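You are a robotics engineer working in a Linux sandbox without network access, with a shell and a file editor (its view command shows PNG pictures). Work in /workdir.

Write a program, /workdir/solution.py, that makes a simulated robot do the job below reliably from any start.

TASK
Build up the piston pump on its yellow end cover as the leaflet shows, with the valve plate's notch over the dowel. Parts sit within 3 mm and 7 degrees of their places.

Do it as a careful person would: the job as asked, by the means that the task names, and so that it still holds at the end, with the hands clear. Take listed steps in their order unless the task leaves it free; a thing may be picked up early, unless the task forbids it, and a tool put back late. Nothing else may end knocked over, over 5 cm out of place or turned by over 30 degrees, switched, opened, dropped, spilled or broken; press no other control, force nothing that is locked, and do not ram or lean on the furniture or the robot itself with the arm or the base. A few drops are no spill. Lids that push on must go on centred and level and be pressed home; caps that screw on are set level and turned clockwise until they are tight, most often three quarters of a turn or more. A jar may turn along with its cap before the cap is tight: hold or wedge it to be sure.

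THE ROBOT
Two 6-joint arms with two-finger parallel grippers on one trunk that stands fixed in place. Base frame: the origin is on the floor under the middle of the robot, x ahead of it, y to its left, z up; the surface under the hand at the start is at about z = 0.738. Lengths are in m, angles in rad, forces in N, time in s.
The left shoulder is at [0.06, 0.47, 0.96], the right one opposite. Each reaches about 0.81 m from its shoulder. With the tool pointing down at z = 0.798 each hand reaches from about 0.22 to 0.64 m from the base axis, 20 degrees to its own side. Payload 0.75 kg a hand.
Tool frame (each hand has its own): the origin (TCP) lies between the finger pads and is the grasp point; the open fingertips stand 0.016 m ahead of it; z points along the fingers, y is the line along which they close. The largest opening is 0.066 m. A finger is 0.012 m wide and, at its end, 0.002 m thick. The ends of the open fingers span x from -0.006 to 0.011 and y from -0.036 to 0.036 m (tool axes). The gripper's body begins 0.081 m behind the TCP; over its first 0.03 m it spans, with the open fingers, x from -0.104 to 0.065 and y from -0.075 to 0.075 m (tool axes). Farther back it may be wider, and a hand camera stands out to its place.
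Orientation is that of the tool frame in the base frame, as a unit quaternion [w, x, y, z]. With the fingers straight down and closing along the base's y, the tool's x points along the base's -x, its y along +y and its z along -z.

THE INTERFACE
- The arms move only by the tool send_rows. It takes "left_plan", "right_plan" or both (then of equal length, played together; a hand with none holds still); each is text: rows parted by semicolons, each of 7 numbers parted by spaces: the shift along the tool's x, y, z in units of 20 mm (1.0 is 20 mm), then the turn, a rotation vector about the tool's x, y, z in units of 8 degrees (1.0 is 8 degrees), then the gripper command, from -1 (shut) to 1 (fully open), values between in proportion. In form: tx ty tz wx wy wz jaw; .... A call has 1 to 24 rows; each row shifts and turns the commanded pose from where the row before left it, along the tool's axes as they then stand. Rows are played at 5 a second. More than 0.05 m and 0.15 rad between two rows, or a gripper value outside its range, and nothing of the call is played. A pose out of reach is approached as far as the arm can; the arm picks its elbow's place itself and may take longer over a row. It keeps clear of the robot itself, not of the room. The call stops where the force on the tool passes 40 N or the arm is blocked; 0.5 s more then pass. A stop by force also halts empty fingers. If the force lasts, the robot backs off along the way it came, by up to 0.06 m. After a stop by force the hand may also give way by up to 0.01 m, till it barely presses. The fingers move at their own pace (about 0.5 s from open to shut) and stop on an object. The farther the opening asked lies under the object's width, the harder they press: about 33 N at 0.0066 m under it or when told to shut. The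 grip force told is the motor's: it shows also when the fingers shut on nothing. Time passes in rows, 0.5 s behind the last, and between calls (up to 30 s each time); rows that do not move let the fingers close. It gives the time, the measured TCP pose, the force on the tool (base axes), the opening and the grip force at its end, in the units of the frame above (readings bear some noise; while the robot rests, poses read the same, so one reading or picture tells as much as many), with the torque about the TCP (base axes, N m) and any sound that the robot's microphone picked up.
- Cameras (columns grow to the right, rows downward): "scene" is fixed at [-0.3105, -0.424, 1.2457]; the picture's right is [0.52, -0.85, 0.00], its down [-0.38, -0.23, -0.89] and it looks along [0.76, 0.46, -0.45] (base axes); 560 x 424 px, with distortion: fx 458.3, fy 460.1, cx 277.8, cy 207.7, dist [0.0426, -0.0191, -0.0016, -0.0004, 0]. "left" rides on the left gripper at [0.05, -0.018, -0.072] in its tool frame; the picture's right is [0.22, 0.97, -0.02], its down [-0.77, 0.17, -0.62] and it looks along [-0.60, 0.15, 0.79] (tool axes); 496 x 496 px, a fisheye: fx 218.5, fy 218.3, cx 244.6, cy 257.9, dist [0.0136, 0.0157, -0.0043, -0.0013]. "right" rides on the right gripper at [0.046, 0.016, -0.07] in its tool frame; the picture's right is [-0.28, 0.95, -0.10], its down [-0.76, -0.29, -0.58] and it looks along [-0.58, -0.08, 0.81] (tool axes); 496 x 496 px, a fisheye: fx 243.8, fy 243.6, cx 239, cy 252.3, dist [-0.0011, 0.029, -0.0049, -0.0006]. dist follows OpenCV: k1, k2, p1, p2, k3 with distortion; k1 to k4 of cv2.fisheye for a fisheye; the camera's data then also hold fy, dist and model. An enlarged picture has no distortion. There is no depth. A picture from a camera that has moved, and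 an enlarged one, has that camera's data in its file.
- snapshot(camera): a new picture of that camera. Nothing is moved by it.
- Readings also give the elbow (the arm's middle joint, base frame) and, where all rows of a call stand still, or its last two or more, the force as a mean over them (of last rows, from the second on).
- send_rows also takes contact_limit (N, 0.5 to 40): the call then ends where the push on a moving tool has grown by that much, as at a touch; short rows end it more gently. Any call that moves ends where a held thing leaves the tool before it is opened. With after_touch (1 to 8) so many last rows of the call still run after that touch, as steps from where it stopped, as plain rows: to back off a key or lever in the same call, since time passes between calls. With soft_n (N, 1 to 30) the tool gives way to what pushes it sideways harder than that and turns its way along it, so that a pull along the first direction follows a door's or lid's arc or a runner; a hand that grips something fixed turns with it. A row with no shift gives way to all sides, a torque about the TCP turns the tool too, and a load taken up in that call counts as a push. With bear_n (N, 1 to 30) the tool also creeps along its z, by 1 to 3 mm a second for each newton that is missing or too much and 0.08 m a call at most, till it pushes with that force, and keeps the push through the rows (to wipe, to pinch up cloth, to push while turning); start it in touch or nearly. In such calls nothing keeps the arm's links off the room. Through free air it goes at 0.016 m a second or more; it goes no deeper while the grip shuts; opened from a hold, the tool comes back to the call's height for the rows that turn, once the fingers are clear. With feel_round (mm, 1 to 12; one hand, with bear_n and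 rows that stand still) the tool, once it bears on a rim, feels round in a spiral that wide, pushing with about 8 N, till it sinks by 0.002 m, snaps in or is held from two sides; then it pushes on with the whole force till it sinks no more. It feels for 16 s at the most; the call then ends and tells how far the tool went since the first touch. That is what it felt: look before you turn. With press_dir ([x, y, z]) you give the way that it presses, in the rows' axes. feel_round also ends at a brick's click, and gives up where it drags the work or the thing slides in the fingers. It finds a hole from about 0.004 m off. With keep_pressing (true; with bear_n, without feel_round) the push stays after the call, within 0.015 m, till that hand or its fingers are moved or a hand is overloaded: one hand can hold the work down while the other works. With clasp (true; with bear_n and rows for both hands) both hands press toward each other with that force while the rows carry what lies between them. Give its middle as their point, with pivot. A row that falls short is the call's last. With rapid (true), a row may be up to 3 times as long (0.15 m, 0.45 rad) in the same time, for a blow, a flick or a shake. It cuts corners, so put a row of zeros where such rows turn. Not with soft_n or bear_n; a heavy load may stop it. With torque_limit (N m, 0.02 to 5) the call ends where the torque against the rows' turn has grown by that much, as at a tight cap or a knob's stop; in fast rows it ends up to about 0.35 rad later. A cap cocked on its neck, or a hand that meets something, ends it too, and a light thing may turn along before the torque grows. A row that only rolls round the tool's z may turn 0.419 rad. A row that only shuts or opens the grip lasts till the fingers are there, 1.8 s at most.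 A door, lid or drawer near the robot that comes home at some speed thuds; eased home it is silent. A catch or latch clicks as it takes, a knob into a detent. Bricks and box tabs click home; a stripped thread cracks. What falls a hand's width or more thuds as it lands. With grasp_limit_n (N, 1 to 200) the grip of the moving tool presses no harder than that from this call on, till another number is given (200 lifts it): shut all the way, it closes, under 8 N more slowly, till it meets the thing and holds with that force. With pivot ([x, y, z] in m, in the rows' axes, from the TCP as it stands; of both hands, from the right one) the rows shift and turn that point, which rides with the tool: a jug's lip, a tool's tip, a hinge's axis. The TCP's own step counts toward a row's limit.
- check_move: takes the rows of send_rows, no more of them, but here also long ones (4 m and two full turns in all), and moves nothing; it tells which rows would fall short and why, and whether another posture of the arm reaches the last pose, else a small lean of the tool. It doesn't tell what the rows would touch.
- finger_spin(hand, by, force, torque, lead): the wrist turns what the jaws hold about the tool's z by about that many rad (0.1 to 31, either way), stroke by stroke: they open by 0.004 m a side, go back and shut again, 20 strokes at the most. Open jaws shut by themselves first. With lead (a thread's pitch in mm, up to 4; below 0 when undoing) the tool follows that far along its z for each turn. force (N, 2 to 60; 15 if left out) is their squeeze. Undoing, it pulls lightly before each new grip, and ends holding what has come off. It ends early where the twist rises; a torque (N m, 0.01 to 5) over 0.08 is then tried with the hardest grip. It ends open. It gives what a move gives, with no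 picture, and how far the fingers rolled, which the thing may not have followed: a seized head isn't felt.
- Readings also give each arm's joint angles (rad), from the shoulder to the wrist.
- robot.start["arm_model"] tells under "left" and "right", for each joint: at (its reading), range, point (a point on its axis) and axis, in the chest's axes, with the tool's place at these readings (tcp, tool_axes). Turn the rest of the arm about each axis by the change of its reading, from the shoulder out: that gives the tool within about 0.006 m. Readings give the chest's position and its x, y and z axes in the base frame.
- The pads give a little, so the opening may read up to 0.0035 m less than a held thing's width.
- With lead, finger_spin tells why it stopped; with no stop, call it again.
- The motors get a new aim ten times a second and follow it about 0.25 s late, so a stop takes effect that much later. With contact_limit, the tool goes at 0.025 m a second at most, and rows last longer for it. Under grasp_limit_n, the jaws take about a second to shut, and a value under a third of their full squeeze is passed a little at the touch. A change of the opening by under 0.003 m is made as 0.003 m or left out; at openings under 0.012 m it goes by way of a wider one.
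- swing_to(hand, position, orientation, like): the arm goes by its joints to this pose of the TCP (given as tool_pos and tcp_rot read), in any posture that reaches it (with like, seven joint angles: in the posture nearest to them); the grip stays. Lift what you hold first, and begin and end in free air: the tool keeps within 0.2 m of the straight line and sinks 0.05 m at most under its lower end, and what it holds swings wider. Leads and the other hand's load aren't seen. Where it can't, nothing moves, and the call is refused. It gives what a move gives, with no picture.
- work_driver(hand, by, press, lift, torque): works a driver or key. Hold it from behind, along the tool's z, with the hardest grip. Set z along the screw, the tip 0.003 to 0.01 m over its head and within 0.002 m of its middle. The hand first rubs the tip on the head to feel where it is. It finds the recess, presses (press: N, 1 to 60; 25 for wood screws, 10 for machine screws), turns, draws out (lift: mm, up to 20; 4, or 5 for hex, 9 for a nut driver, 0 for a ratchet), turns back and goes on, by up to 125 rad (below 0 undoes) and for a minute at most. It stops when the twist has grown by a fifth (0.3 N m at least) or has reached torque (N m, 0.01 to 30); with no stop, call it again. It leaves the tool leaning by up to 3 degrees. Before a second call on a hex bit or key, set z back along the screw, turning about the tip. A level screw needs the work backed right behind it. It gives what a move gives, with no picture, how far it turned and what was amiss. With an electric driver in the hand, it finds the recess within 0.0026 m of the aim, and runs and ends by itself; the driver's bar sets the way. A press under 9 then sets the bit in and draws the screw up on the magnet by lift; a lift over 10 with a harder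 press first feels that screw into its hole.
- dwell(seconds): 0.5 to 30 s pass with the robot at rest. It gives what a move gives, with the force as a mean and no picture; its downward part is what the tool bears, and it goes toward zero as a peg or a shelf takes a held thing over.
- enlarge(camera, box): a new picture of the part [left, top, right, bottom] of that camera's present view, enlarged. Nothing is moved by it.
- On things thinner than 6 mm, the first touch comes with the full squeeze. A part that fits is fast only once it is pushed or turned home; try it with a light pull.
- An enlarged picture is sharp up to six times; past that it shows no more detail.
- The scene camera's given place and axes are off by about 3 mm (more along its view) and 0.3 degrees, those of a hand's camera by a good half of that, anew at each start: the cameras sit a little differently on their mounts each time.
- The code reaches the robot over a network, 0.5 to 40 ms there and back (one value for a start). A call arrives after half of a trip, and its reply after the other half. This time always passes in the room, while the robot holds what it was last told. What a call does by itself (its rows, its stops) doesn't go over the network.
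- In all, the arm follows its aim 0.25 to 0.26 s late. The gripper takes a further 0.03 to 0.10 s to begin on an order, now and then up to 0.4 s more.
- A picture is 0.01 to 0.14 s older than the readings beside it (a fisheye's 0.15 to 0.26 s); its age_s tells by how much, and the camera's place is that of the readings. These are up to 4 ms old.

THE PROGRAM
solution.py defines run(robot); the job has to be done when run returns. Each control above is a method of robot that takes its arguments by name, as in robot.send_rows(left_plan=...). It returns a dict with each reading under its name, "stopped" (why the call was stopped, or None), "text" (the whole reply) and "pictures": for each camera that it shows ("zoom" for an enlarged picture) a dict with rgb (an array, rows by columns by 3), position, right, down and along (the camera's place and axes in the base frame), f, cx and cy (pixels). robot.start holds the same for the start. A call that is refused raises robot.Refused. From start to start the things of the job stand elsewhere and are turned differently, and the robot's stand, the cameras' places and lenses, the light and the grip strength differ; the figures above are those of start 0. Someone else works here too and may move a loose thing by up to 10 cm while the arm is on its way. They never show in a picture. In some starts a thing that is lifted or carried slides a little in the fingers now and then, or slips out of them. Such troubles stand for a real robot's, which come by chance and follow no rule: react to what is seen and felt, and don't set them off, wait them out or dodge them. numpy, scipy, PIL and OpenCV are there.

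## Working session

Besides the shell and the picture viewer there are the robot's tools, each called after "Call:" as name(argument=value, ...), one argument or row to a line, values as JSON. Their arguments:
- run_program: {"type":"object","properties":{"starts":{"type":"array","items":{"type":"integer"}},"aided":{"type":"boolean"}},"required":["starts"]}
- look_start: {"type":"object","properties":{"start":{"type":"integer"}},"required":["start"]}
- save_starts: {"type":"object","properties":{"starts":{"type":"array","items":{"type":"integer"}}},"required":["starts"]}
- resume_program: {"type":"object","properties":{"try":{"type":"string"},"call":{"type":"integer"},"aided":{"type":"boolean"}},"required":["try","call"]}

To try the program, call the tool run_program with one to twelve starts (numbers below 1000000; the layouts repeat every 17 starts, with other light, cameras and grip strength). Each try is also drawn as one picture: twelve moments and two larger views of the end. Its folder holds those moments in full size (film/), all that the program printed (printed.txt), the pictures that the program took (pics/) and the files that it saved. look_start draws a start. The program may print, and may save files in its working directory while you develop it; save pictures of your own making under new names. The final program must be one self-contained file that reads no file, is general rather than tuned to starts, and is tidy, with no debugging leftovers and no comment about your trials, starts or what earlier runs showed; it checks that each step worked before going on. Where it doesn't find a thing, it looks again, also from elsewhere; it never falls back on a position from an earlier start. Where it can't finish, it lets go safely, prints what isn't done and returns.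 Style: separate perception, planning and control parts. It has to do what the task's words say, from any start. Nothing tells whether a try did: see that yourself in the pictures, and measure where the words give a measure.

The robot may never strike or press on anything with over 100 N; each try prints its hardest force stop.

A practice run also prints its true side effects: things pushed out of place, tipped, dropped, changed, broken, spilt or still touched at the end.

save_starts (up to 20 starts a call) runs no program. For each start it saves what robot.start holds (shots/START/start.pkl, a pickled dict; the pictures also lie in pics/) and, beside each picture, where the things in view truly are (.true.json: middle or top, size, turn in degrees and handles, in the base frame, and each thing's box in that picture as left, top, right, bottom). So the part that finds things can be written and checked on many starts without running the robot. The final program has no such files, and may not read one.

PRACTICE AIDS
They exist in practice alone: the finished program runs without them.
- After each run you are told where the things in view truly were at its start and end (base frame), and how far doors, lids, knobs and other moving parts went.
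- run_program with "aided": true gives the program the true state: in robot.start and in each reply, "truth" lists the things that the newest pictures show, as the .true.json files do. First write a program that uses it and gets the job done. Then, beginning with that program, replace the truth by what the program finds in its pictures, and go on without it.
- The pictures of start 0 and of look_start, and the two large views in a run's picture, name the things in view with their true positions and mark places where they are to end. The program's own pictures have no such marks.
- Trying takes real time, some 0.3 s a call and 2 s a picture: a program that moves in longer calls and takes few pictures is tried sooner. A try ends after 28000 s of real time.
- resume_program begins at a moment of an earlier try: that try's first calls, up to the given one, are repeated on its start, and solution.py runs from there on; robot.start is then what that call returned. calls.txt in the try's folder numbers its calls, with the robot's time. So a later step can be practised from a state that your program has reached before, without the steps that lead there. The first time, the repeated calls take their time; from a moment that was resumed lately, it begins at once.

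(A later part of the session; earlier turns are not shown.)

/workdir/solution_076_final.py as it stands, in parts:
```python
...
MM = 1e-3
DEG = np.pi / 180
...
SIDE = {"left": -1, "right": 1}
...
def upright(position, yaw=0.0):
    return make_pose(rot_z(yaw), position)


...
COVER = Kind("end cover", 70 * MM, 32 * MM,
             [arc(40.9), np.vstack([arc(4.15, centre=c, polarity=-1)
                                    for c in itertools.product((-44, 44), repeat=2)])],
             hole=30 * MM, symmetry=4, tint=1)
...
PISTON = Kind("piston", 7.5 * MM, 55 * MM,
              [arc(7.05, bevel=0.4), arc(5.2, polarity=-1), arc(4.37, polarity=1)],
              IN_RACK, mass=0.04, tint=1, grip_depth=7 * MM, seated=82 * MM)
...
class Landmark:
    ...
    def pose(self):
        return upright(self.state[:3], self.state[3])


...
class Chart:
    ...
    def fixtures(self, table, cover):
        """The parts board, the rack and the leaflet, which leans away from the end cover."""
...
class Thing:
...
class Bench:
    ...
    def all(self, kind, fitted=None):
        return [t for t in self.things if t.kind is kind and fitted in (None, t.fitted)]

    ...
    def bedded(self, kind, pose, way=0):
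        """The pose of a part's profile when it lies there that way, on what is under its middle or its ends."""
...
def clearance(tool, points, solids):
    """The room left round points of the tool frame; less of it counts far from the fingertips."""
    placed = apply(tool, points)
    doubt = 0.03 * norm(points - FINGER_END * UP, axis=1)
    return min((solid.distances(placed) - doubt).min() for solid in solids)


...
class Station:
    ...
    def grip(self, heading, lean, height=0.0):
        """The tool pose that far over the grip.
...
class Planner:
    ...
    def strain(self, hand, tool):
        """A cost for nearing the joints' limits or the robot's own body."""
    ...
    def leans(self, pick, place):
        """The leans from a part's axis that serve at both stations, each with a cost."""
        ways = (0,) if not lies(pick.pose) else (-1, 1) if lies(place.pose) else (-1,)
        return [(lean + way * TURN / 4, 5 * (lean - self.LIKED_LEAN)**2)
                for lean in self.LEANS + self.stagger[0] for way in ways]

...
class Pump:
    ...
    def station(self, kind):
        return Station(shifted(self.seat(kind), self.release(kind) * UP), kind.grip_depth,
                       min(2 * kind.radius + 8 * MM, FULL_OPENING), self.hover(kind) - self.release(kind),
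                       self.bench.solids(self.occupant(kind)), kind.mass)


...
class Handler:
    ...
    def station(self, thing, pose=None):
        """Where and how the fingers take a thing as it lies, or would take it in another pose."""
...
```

View /workdir/runs/076_start266/film.png

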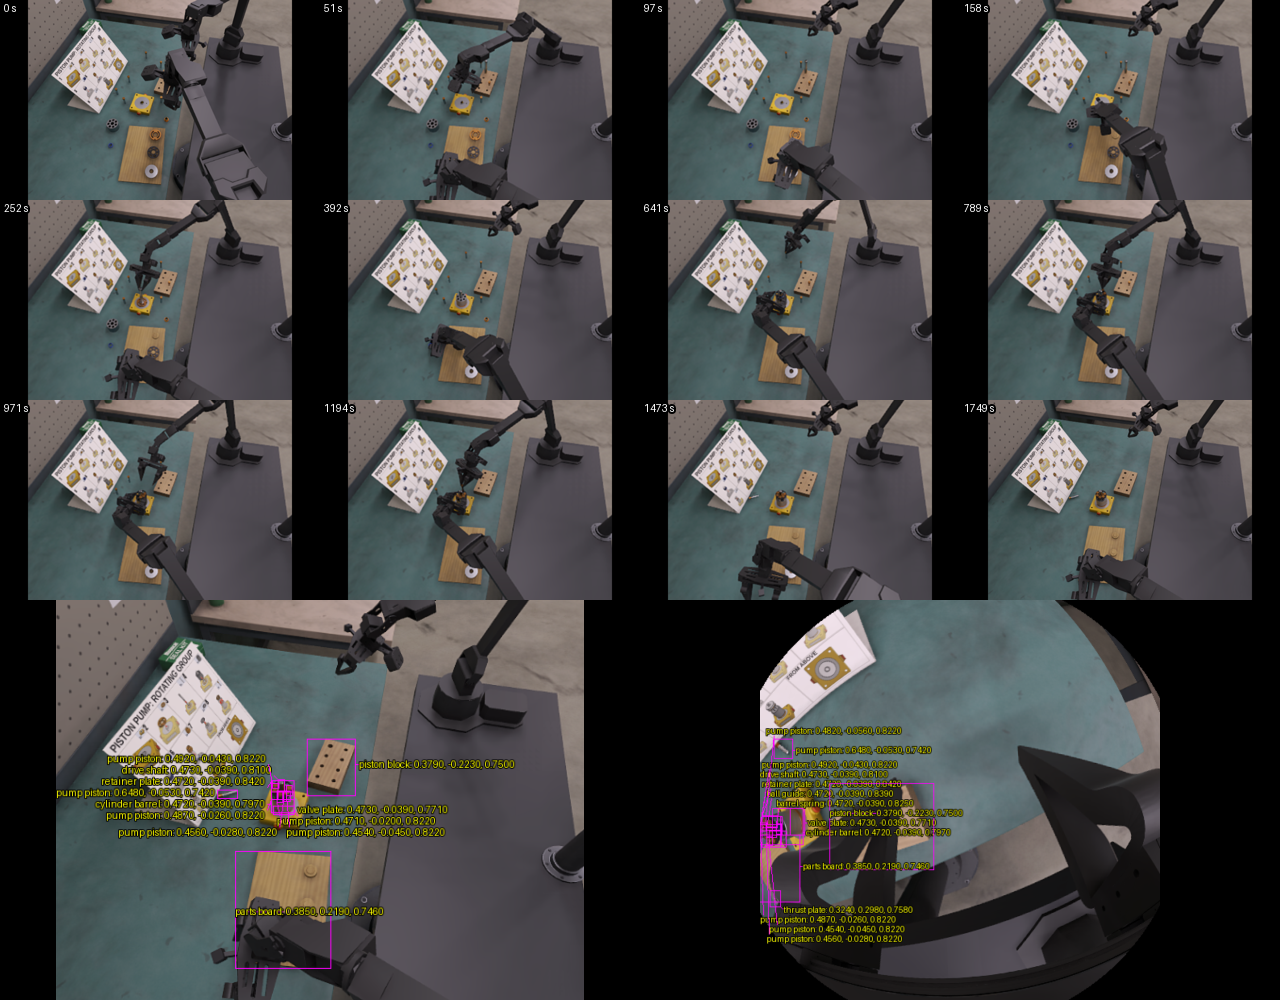

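```bash
cd /workdir; ls runs/076_start266/film; cat tools/ck.py
ls -d runs/06[56]_* | tr '\n' ' '; grep -n "left the tool\|stopped" runs/076_start266/calls.txt | head
```

```text
00_0s.png
01_51s.png
02_97s.png
03_158s.png
04_252s.png
05_392s.png
06_641s.png
07_789s.png
08_971s.png
09_1194s.png
10_1473s.png
11_1749s.png
from tools.lib import *
import tools.lib as _l
class _U(pickle.Unpickler):
    def persistent_load(s,n): return None if n=="ROBOT" else eval(n,vars(_l))
def ck(run,call=None):
    fs=sorted(glob.glob(f'/workdir/runs/{run}/ck_*.pkl'),key=lambda f:int(f.split('_')[-1][:-4]))
    return _U(open(fs[-1] if call is None else fs[0] if call==0 else f'/workdir/runs/{run}/ck_{call}.pkl','rb')).load()
runs/065_start231 runs/065_start232 runs/065_start233 runs/065_start234 runs/065_start235 runs/065_start236 runs/065_start237 runs/065_start238 runs/065_start242 runs/065_start243 runs/065_start247 runs/065_start248 runs/066_start239 runs/066_start240 runs/066_start241 runs/066_start244 runs/066_start245 runs/066_start246 runs/066_start247 runs/066_start249 runs/066_start250 runs/066_start251 runs/066_start253 runs/066_start254 
```

```bash
cd /workdir && cmp solution.py solution_076_final.py && cat > tools/why3.py <<'EOF'
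from tools.ck import *
j=ck('066_start249');b,h,P=j.bench,j.handler,j.planner;P.stagger=(0,0);b.standing_hand=[]
print(b.all(COVER)[0].top,[(f.pose[:3,3],f.half,f.height) for f in b.fixtures[2:]])
for yaw in range(0,180,15):
    t=Thing(PISTON,b.bedded(PISTON,upright((.648,-.053,0),yaw*DEG))@PISTON.from_profile);out=[]
    for e in (False,True):
        t.endwise=e;st=h.station(t)
        for hand in SIDE:
            R=[(P.strain(hand,st.grip(0,l))+P.strain(hand,st.grip(0,l,st.rise)),clearance(st.grip(0,l),st.points,st.solids)/MM,l/DEG) for l,_ in P.leans(st,st)]
            R=[r for r in R if np.isfinite(r[0])]
            out.append('%s%s:%s'%(hand[0],'E'*e,'%.1f/%.1f/%.0f'%max(R,key=lambda r:r[1]) if R else '-'))
    print(yaw,*out)
EOF
python3 -m tools.why3
python3 - <<'EOF'
import cv2,numpy as np,glob
ims=[]
for r in sorted(glob.glob('/workdir/runs/076_*')):
    f=sorted(glob.glob(r+'/pics/*zoom*.png'),key=lambda f:int(f.split('/')[-1].split('_')[0]))[-1]
    im=cv2.resize(cv2.imread(f),(380,380),interpolation=cv2.INTER_AREA);cv2.putText(im,r[-3:]+' '+f.split('/')[-1],(4,18),0,.6,(0,255,255),2);ims.append(im)
cv2.imwrite('/workdir/v/a.png',np.vstack([np.hstack(ims[i:i+4]) for i in range(0,12,4)]))
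EOF
```

```text
[ 0.47 -0.04  0.77] [(array([ 0.74, -0.14,  0.87]), (0.1485, 0.21), 0.12)]
0 l:- r:- lE:- rE:-
15 l:- r:- lE:- rE:-
30 l:- r:- lE:- rE:-
45 l:- r:- lE:- rE:-
60 l:- r:- lE:- rE:-
75 l:- r:- lE:- rE:-
90 l:- r:- lE:- rE:-
105 l:- r:- lE:- rE:-
120 l:- r:- lE:- rE:-
135 l:- r:- lE:- rE:2.7/-16.7/-41
150 l:- r:- lE:- rE:-
165 l:- r:- lE:- rE:-
```

View /workdir/v/a.png

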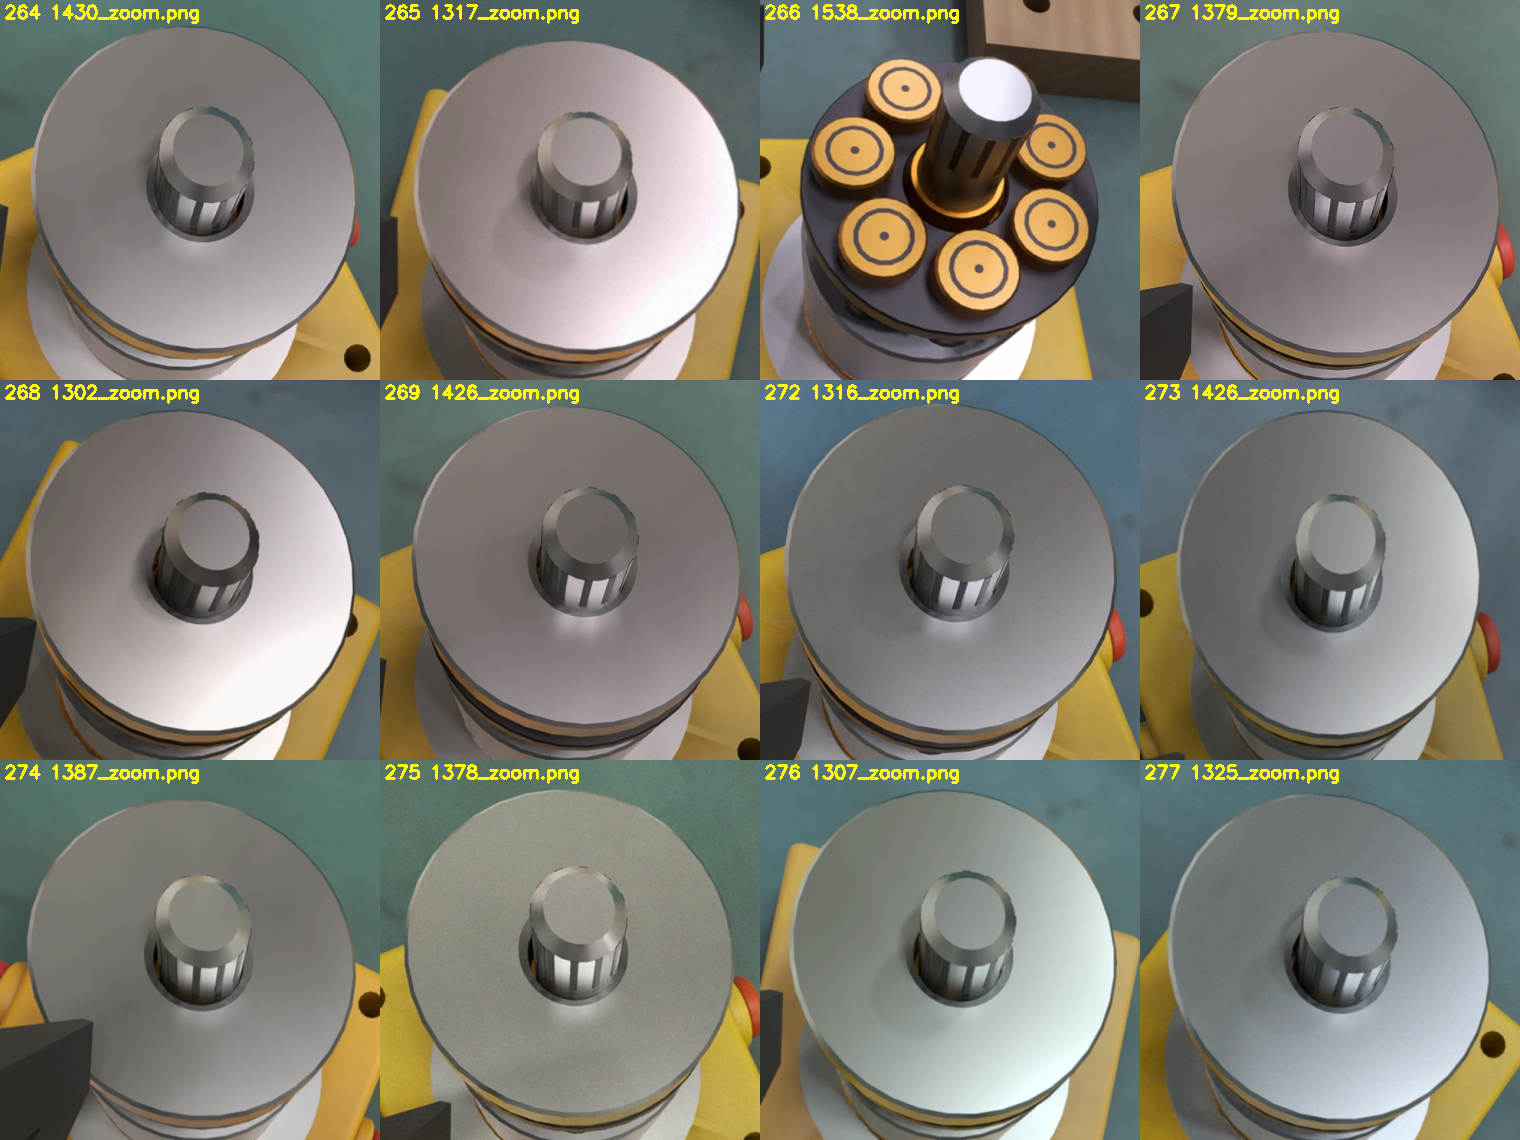

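```bash
cd /workdir && python3 - <<'EOF'
import cv2,numpy as np,glob
rows=[]
for s in (265,267,268,272,275):
    F=sorted(glob.glob(f'/workdir/runs/076_start{s}/pics/*zoom*.png'),key=lambda f:int(f.split('/')[-1].split('_')[0]))[-11:-4]
    ims=[]
    for f in F:
        im=cv2.resize(cv2.imread(f),(240,240),interpolation=cv2.INTER_AREA);cv2.putText(im,'%d %s'%(s,f.split('/')[-1][:4]),(4,16),0,.5,(0,255,255),1);ims.append(im)
    rows.append(np.hstack(ims))
cv2.imwrite('/workdir/v/a.png',np.vstack(rows))
EOF
cmp solution.py runs/076_start277/solution.py && echo "solution.py is the tested file"; grep -nE "#" solution.py | grep -viE "^[0-9]+:# -+$" | grep -iE "start [0-9]|trial|run [0-9]|debug|todo|earlier"
```

```text
solution.py is the tested file
```

View /workdir/v/a.png

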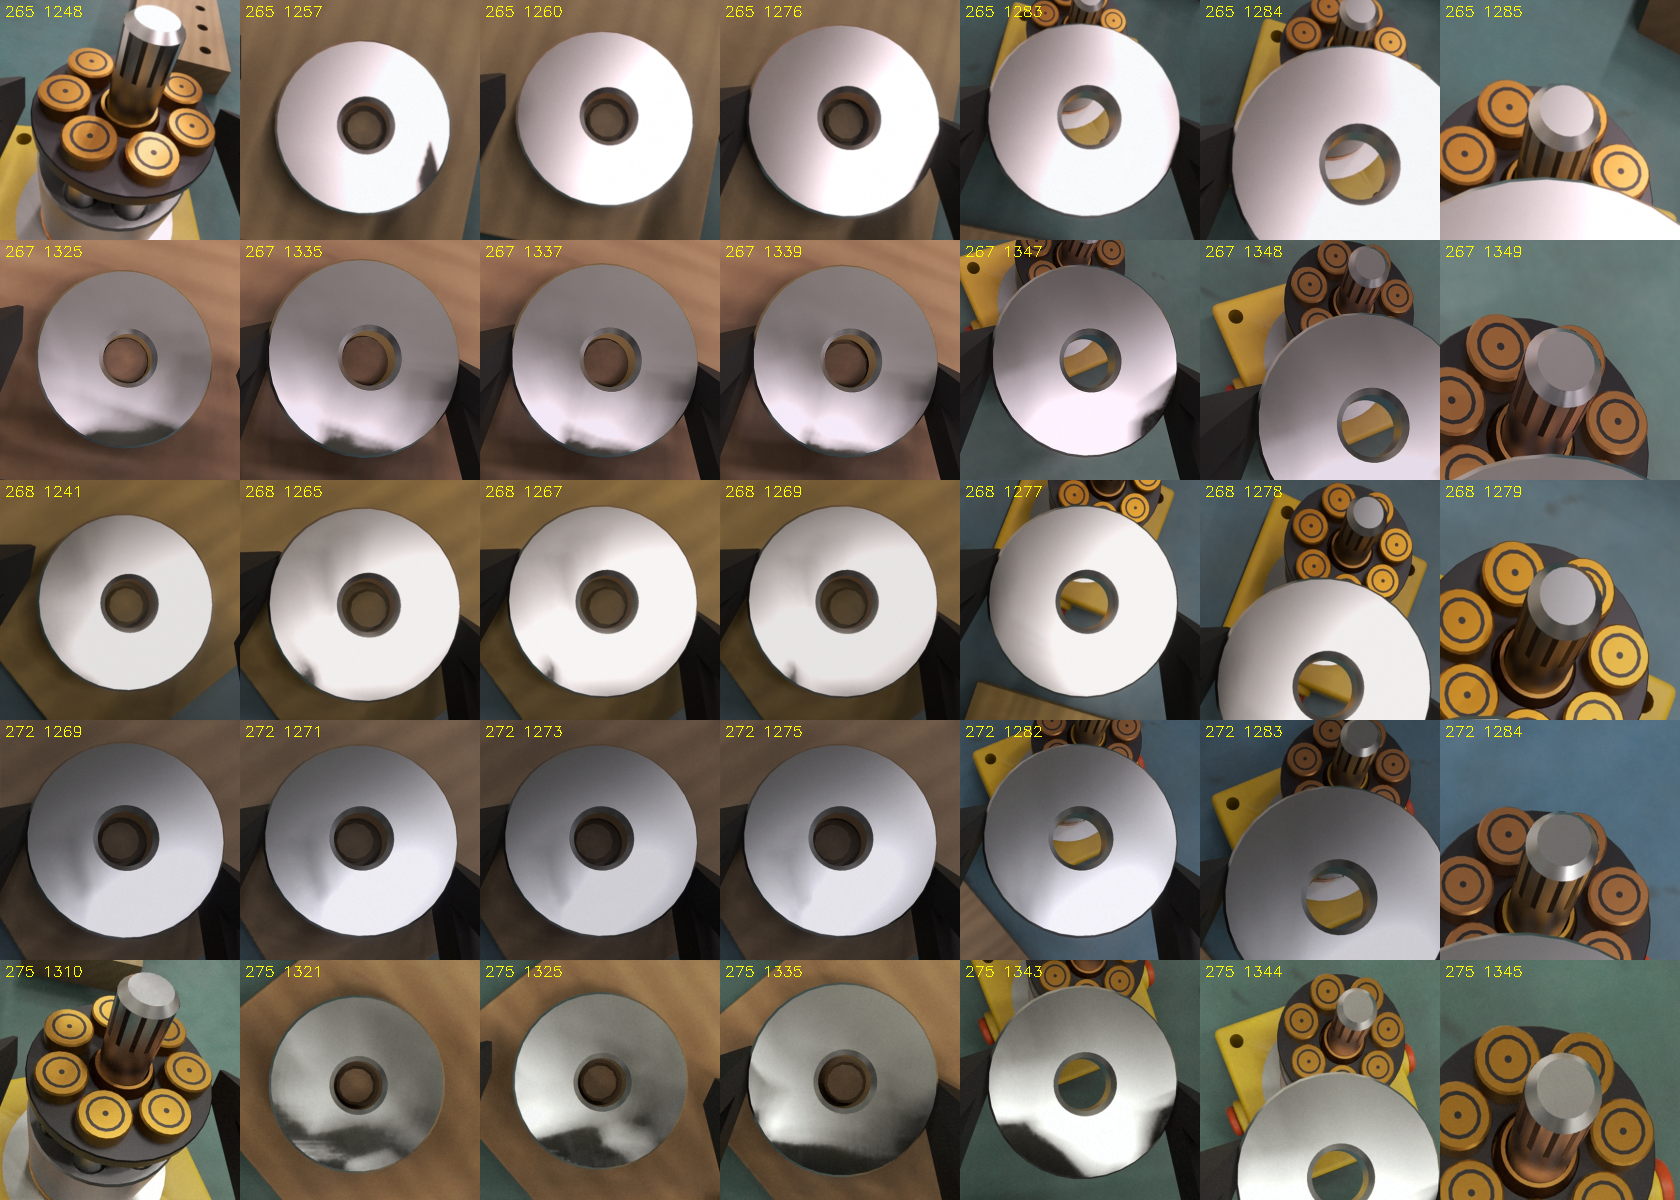

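```bash
cd /workdir && python3 - <<'EOF'
import cv2,numpy as np,glob
rows=[]
for s in (265,267,272):
    A=sorted(glob.glob(f'/workdir/runs/076_start{s}/pics/*zoom*.png'),key=lambda f:int(f.split('/')[-1].split('_')[0]))
    ims=[]
    for f in A[-15:-10]+[A[-6]]:
        im=cv2.resize(cv2.imread(f),(290,290),interpolation=cv2.INTER_AREA);cv2.putText(im,'%d %s'%(s,f.split('/')[-1][:4]),(4,16),0,.5,(0,255,255),1);ims.append(im)
    rows.append(np.hstack(ims))
cv2.imwrite('/workdir/v/a.png',np.vstack(rows))
EOF
```

```text
(no output)
```

View /workdir/v/a.png

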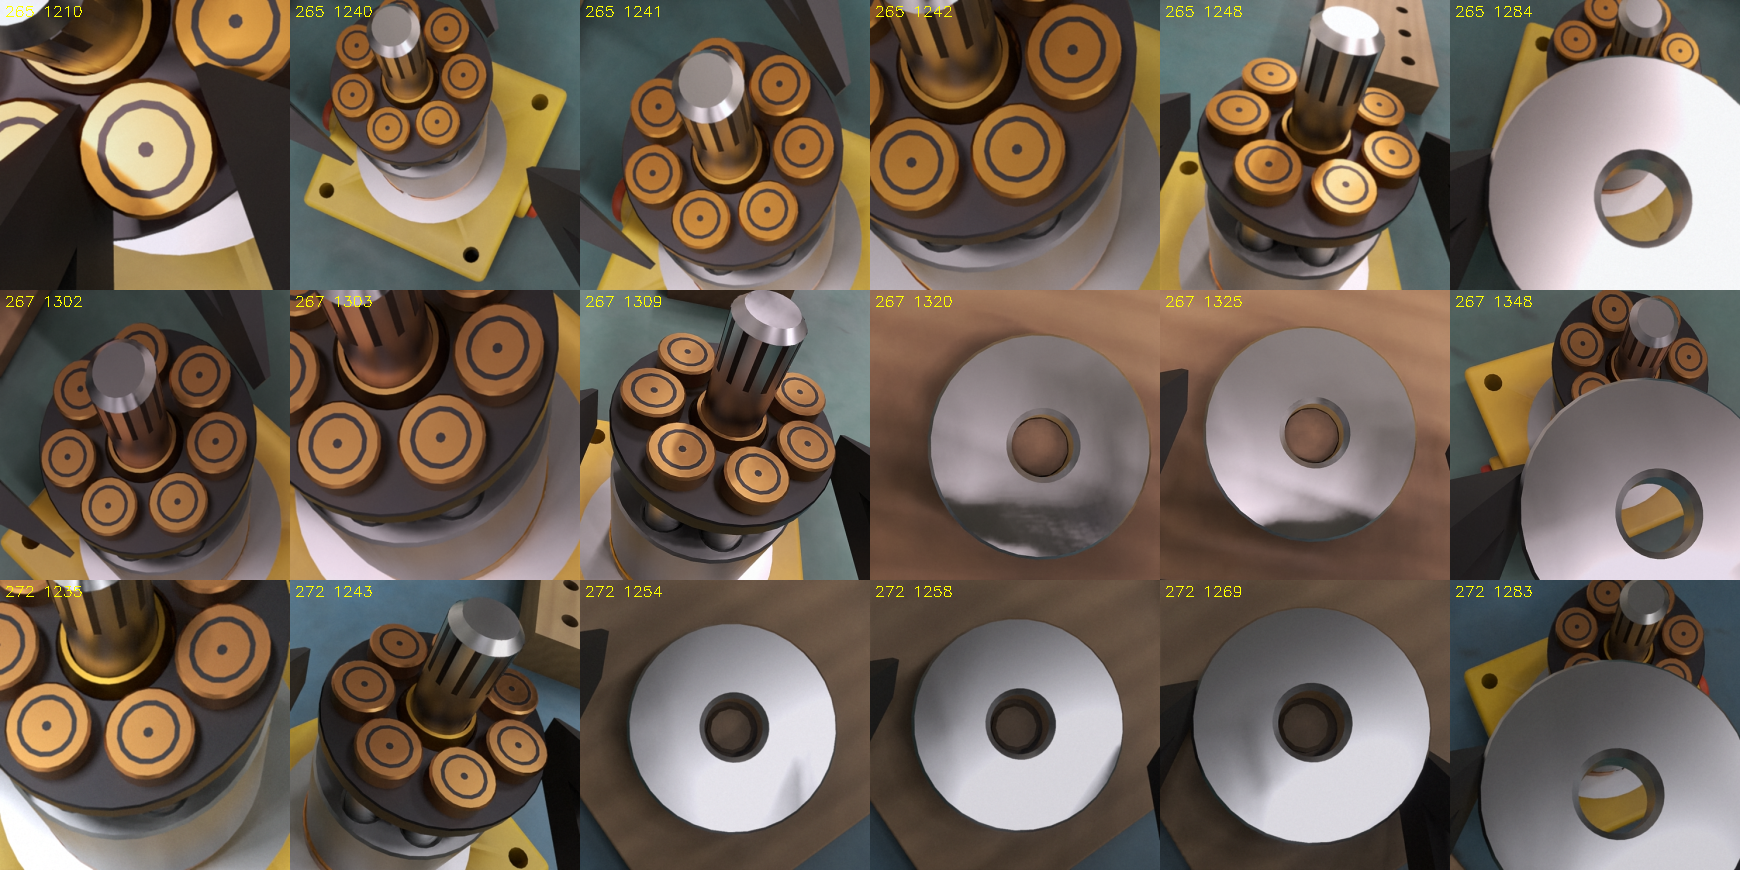

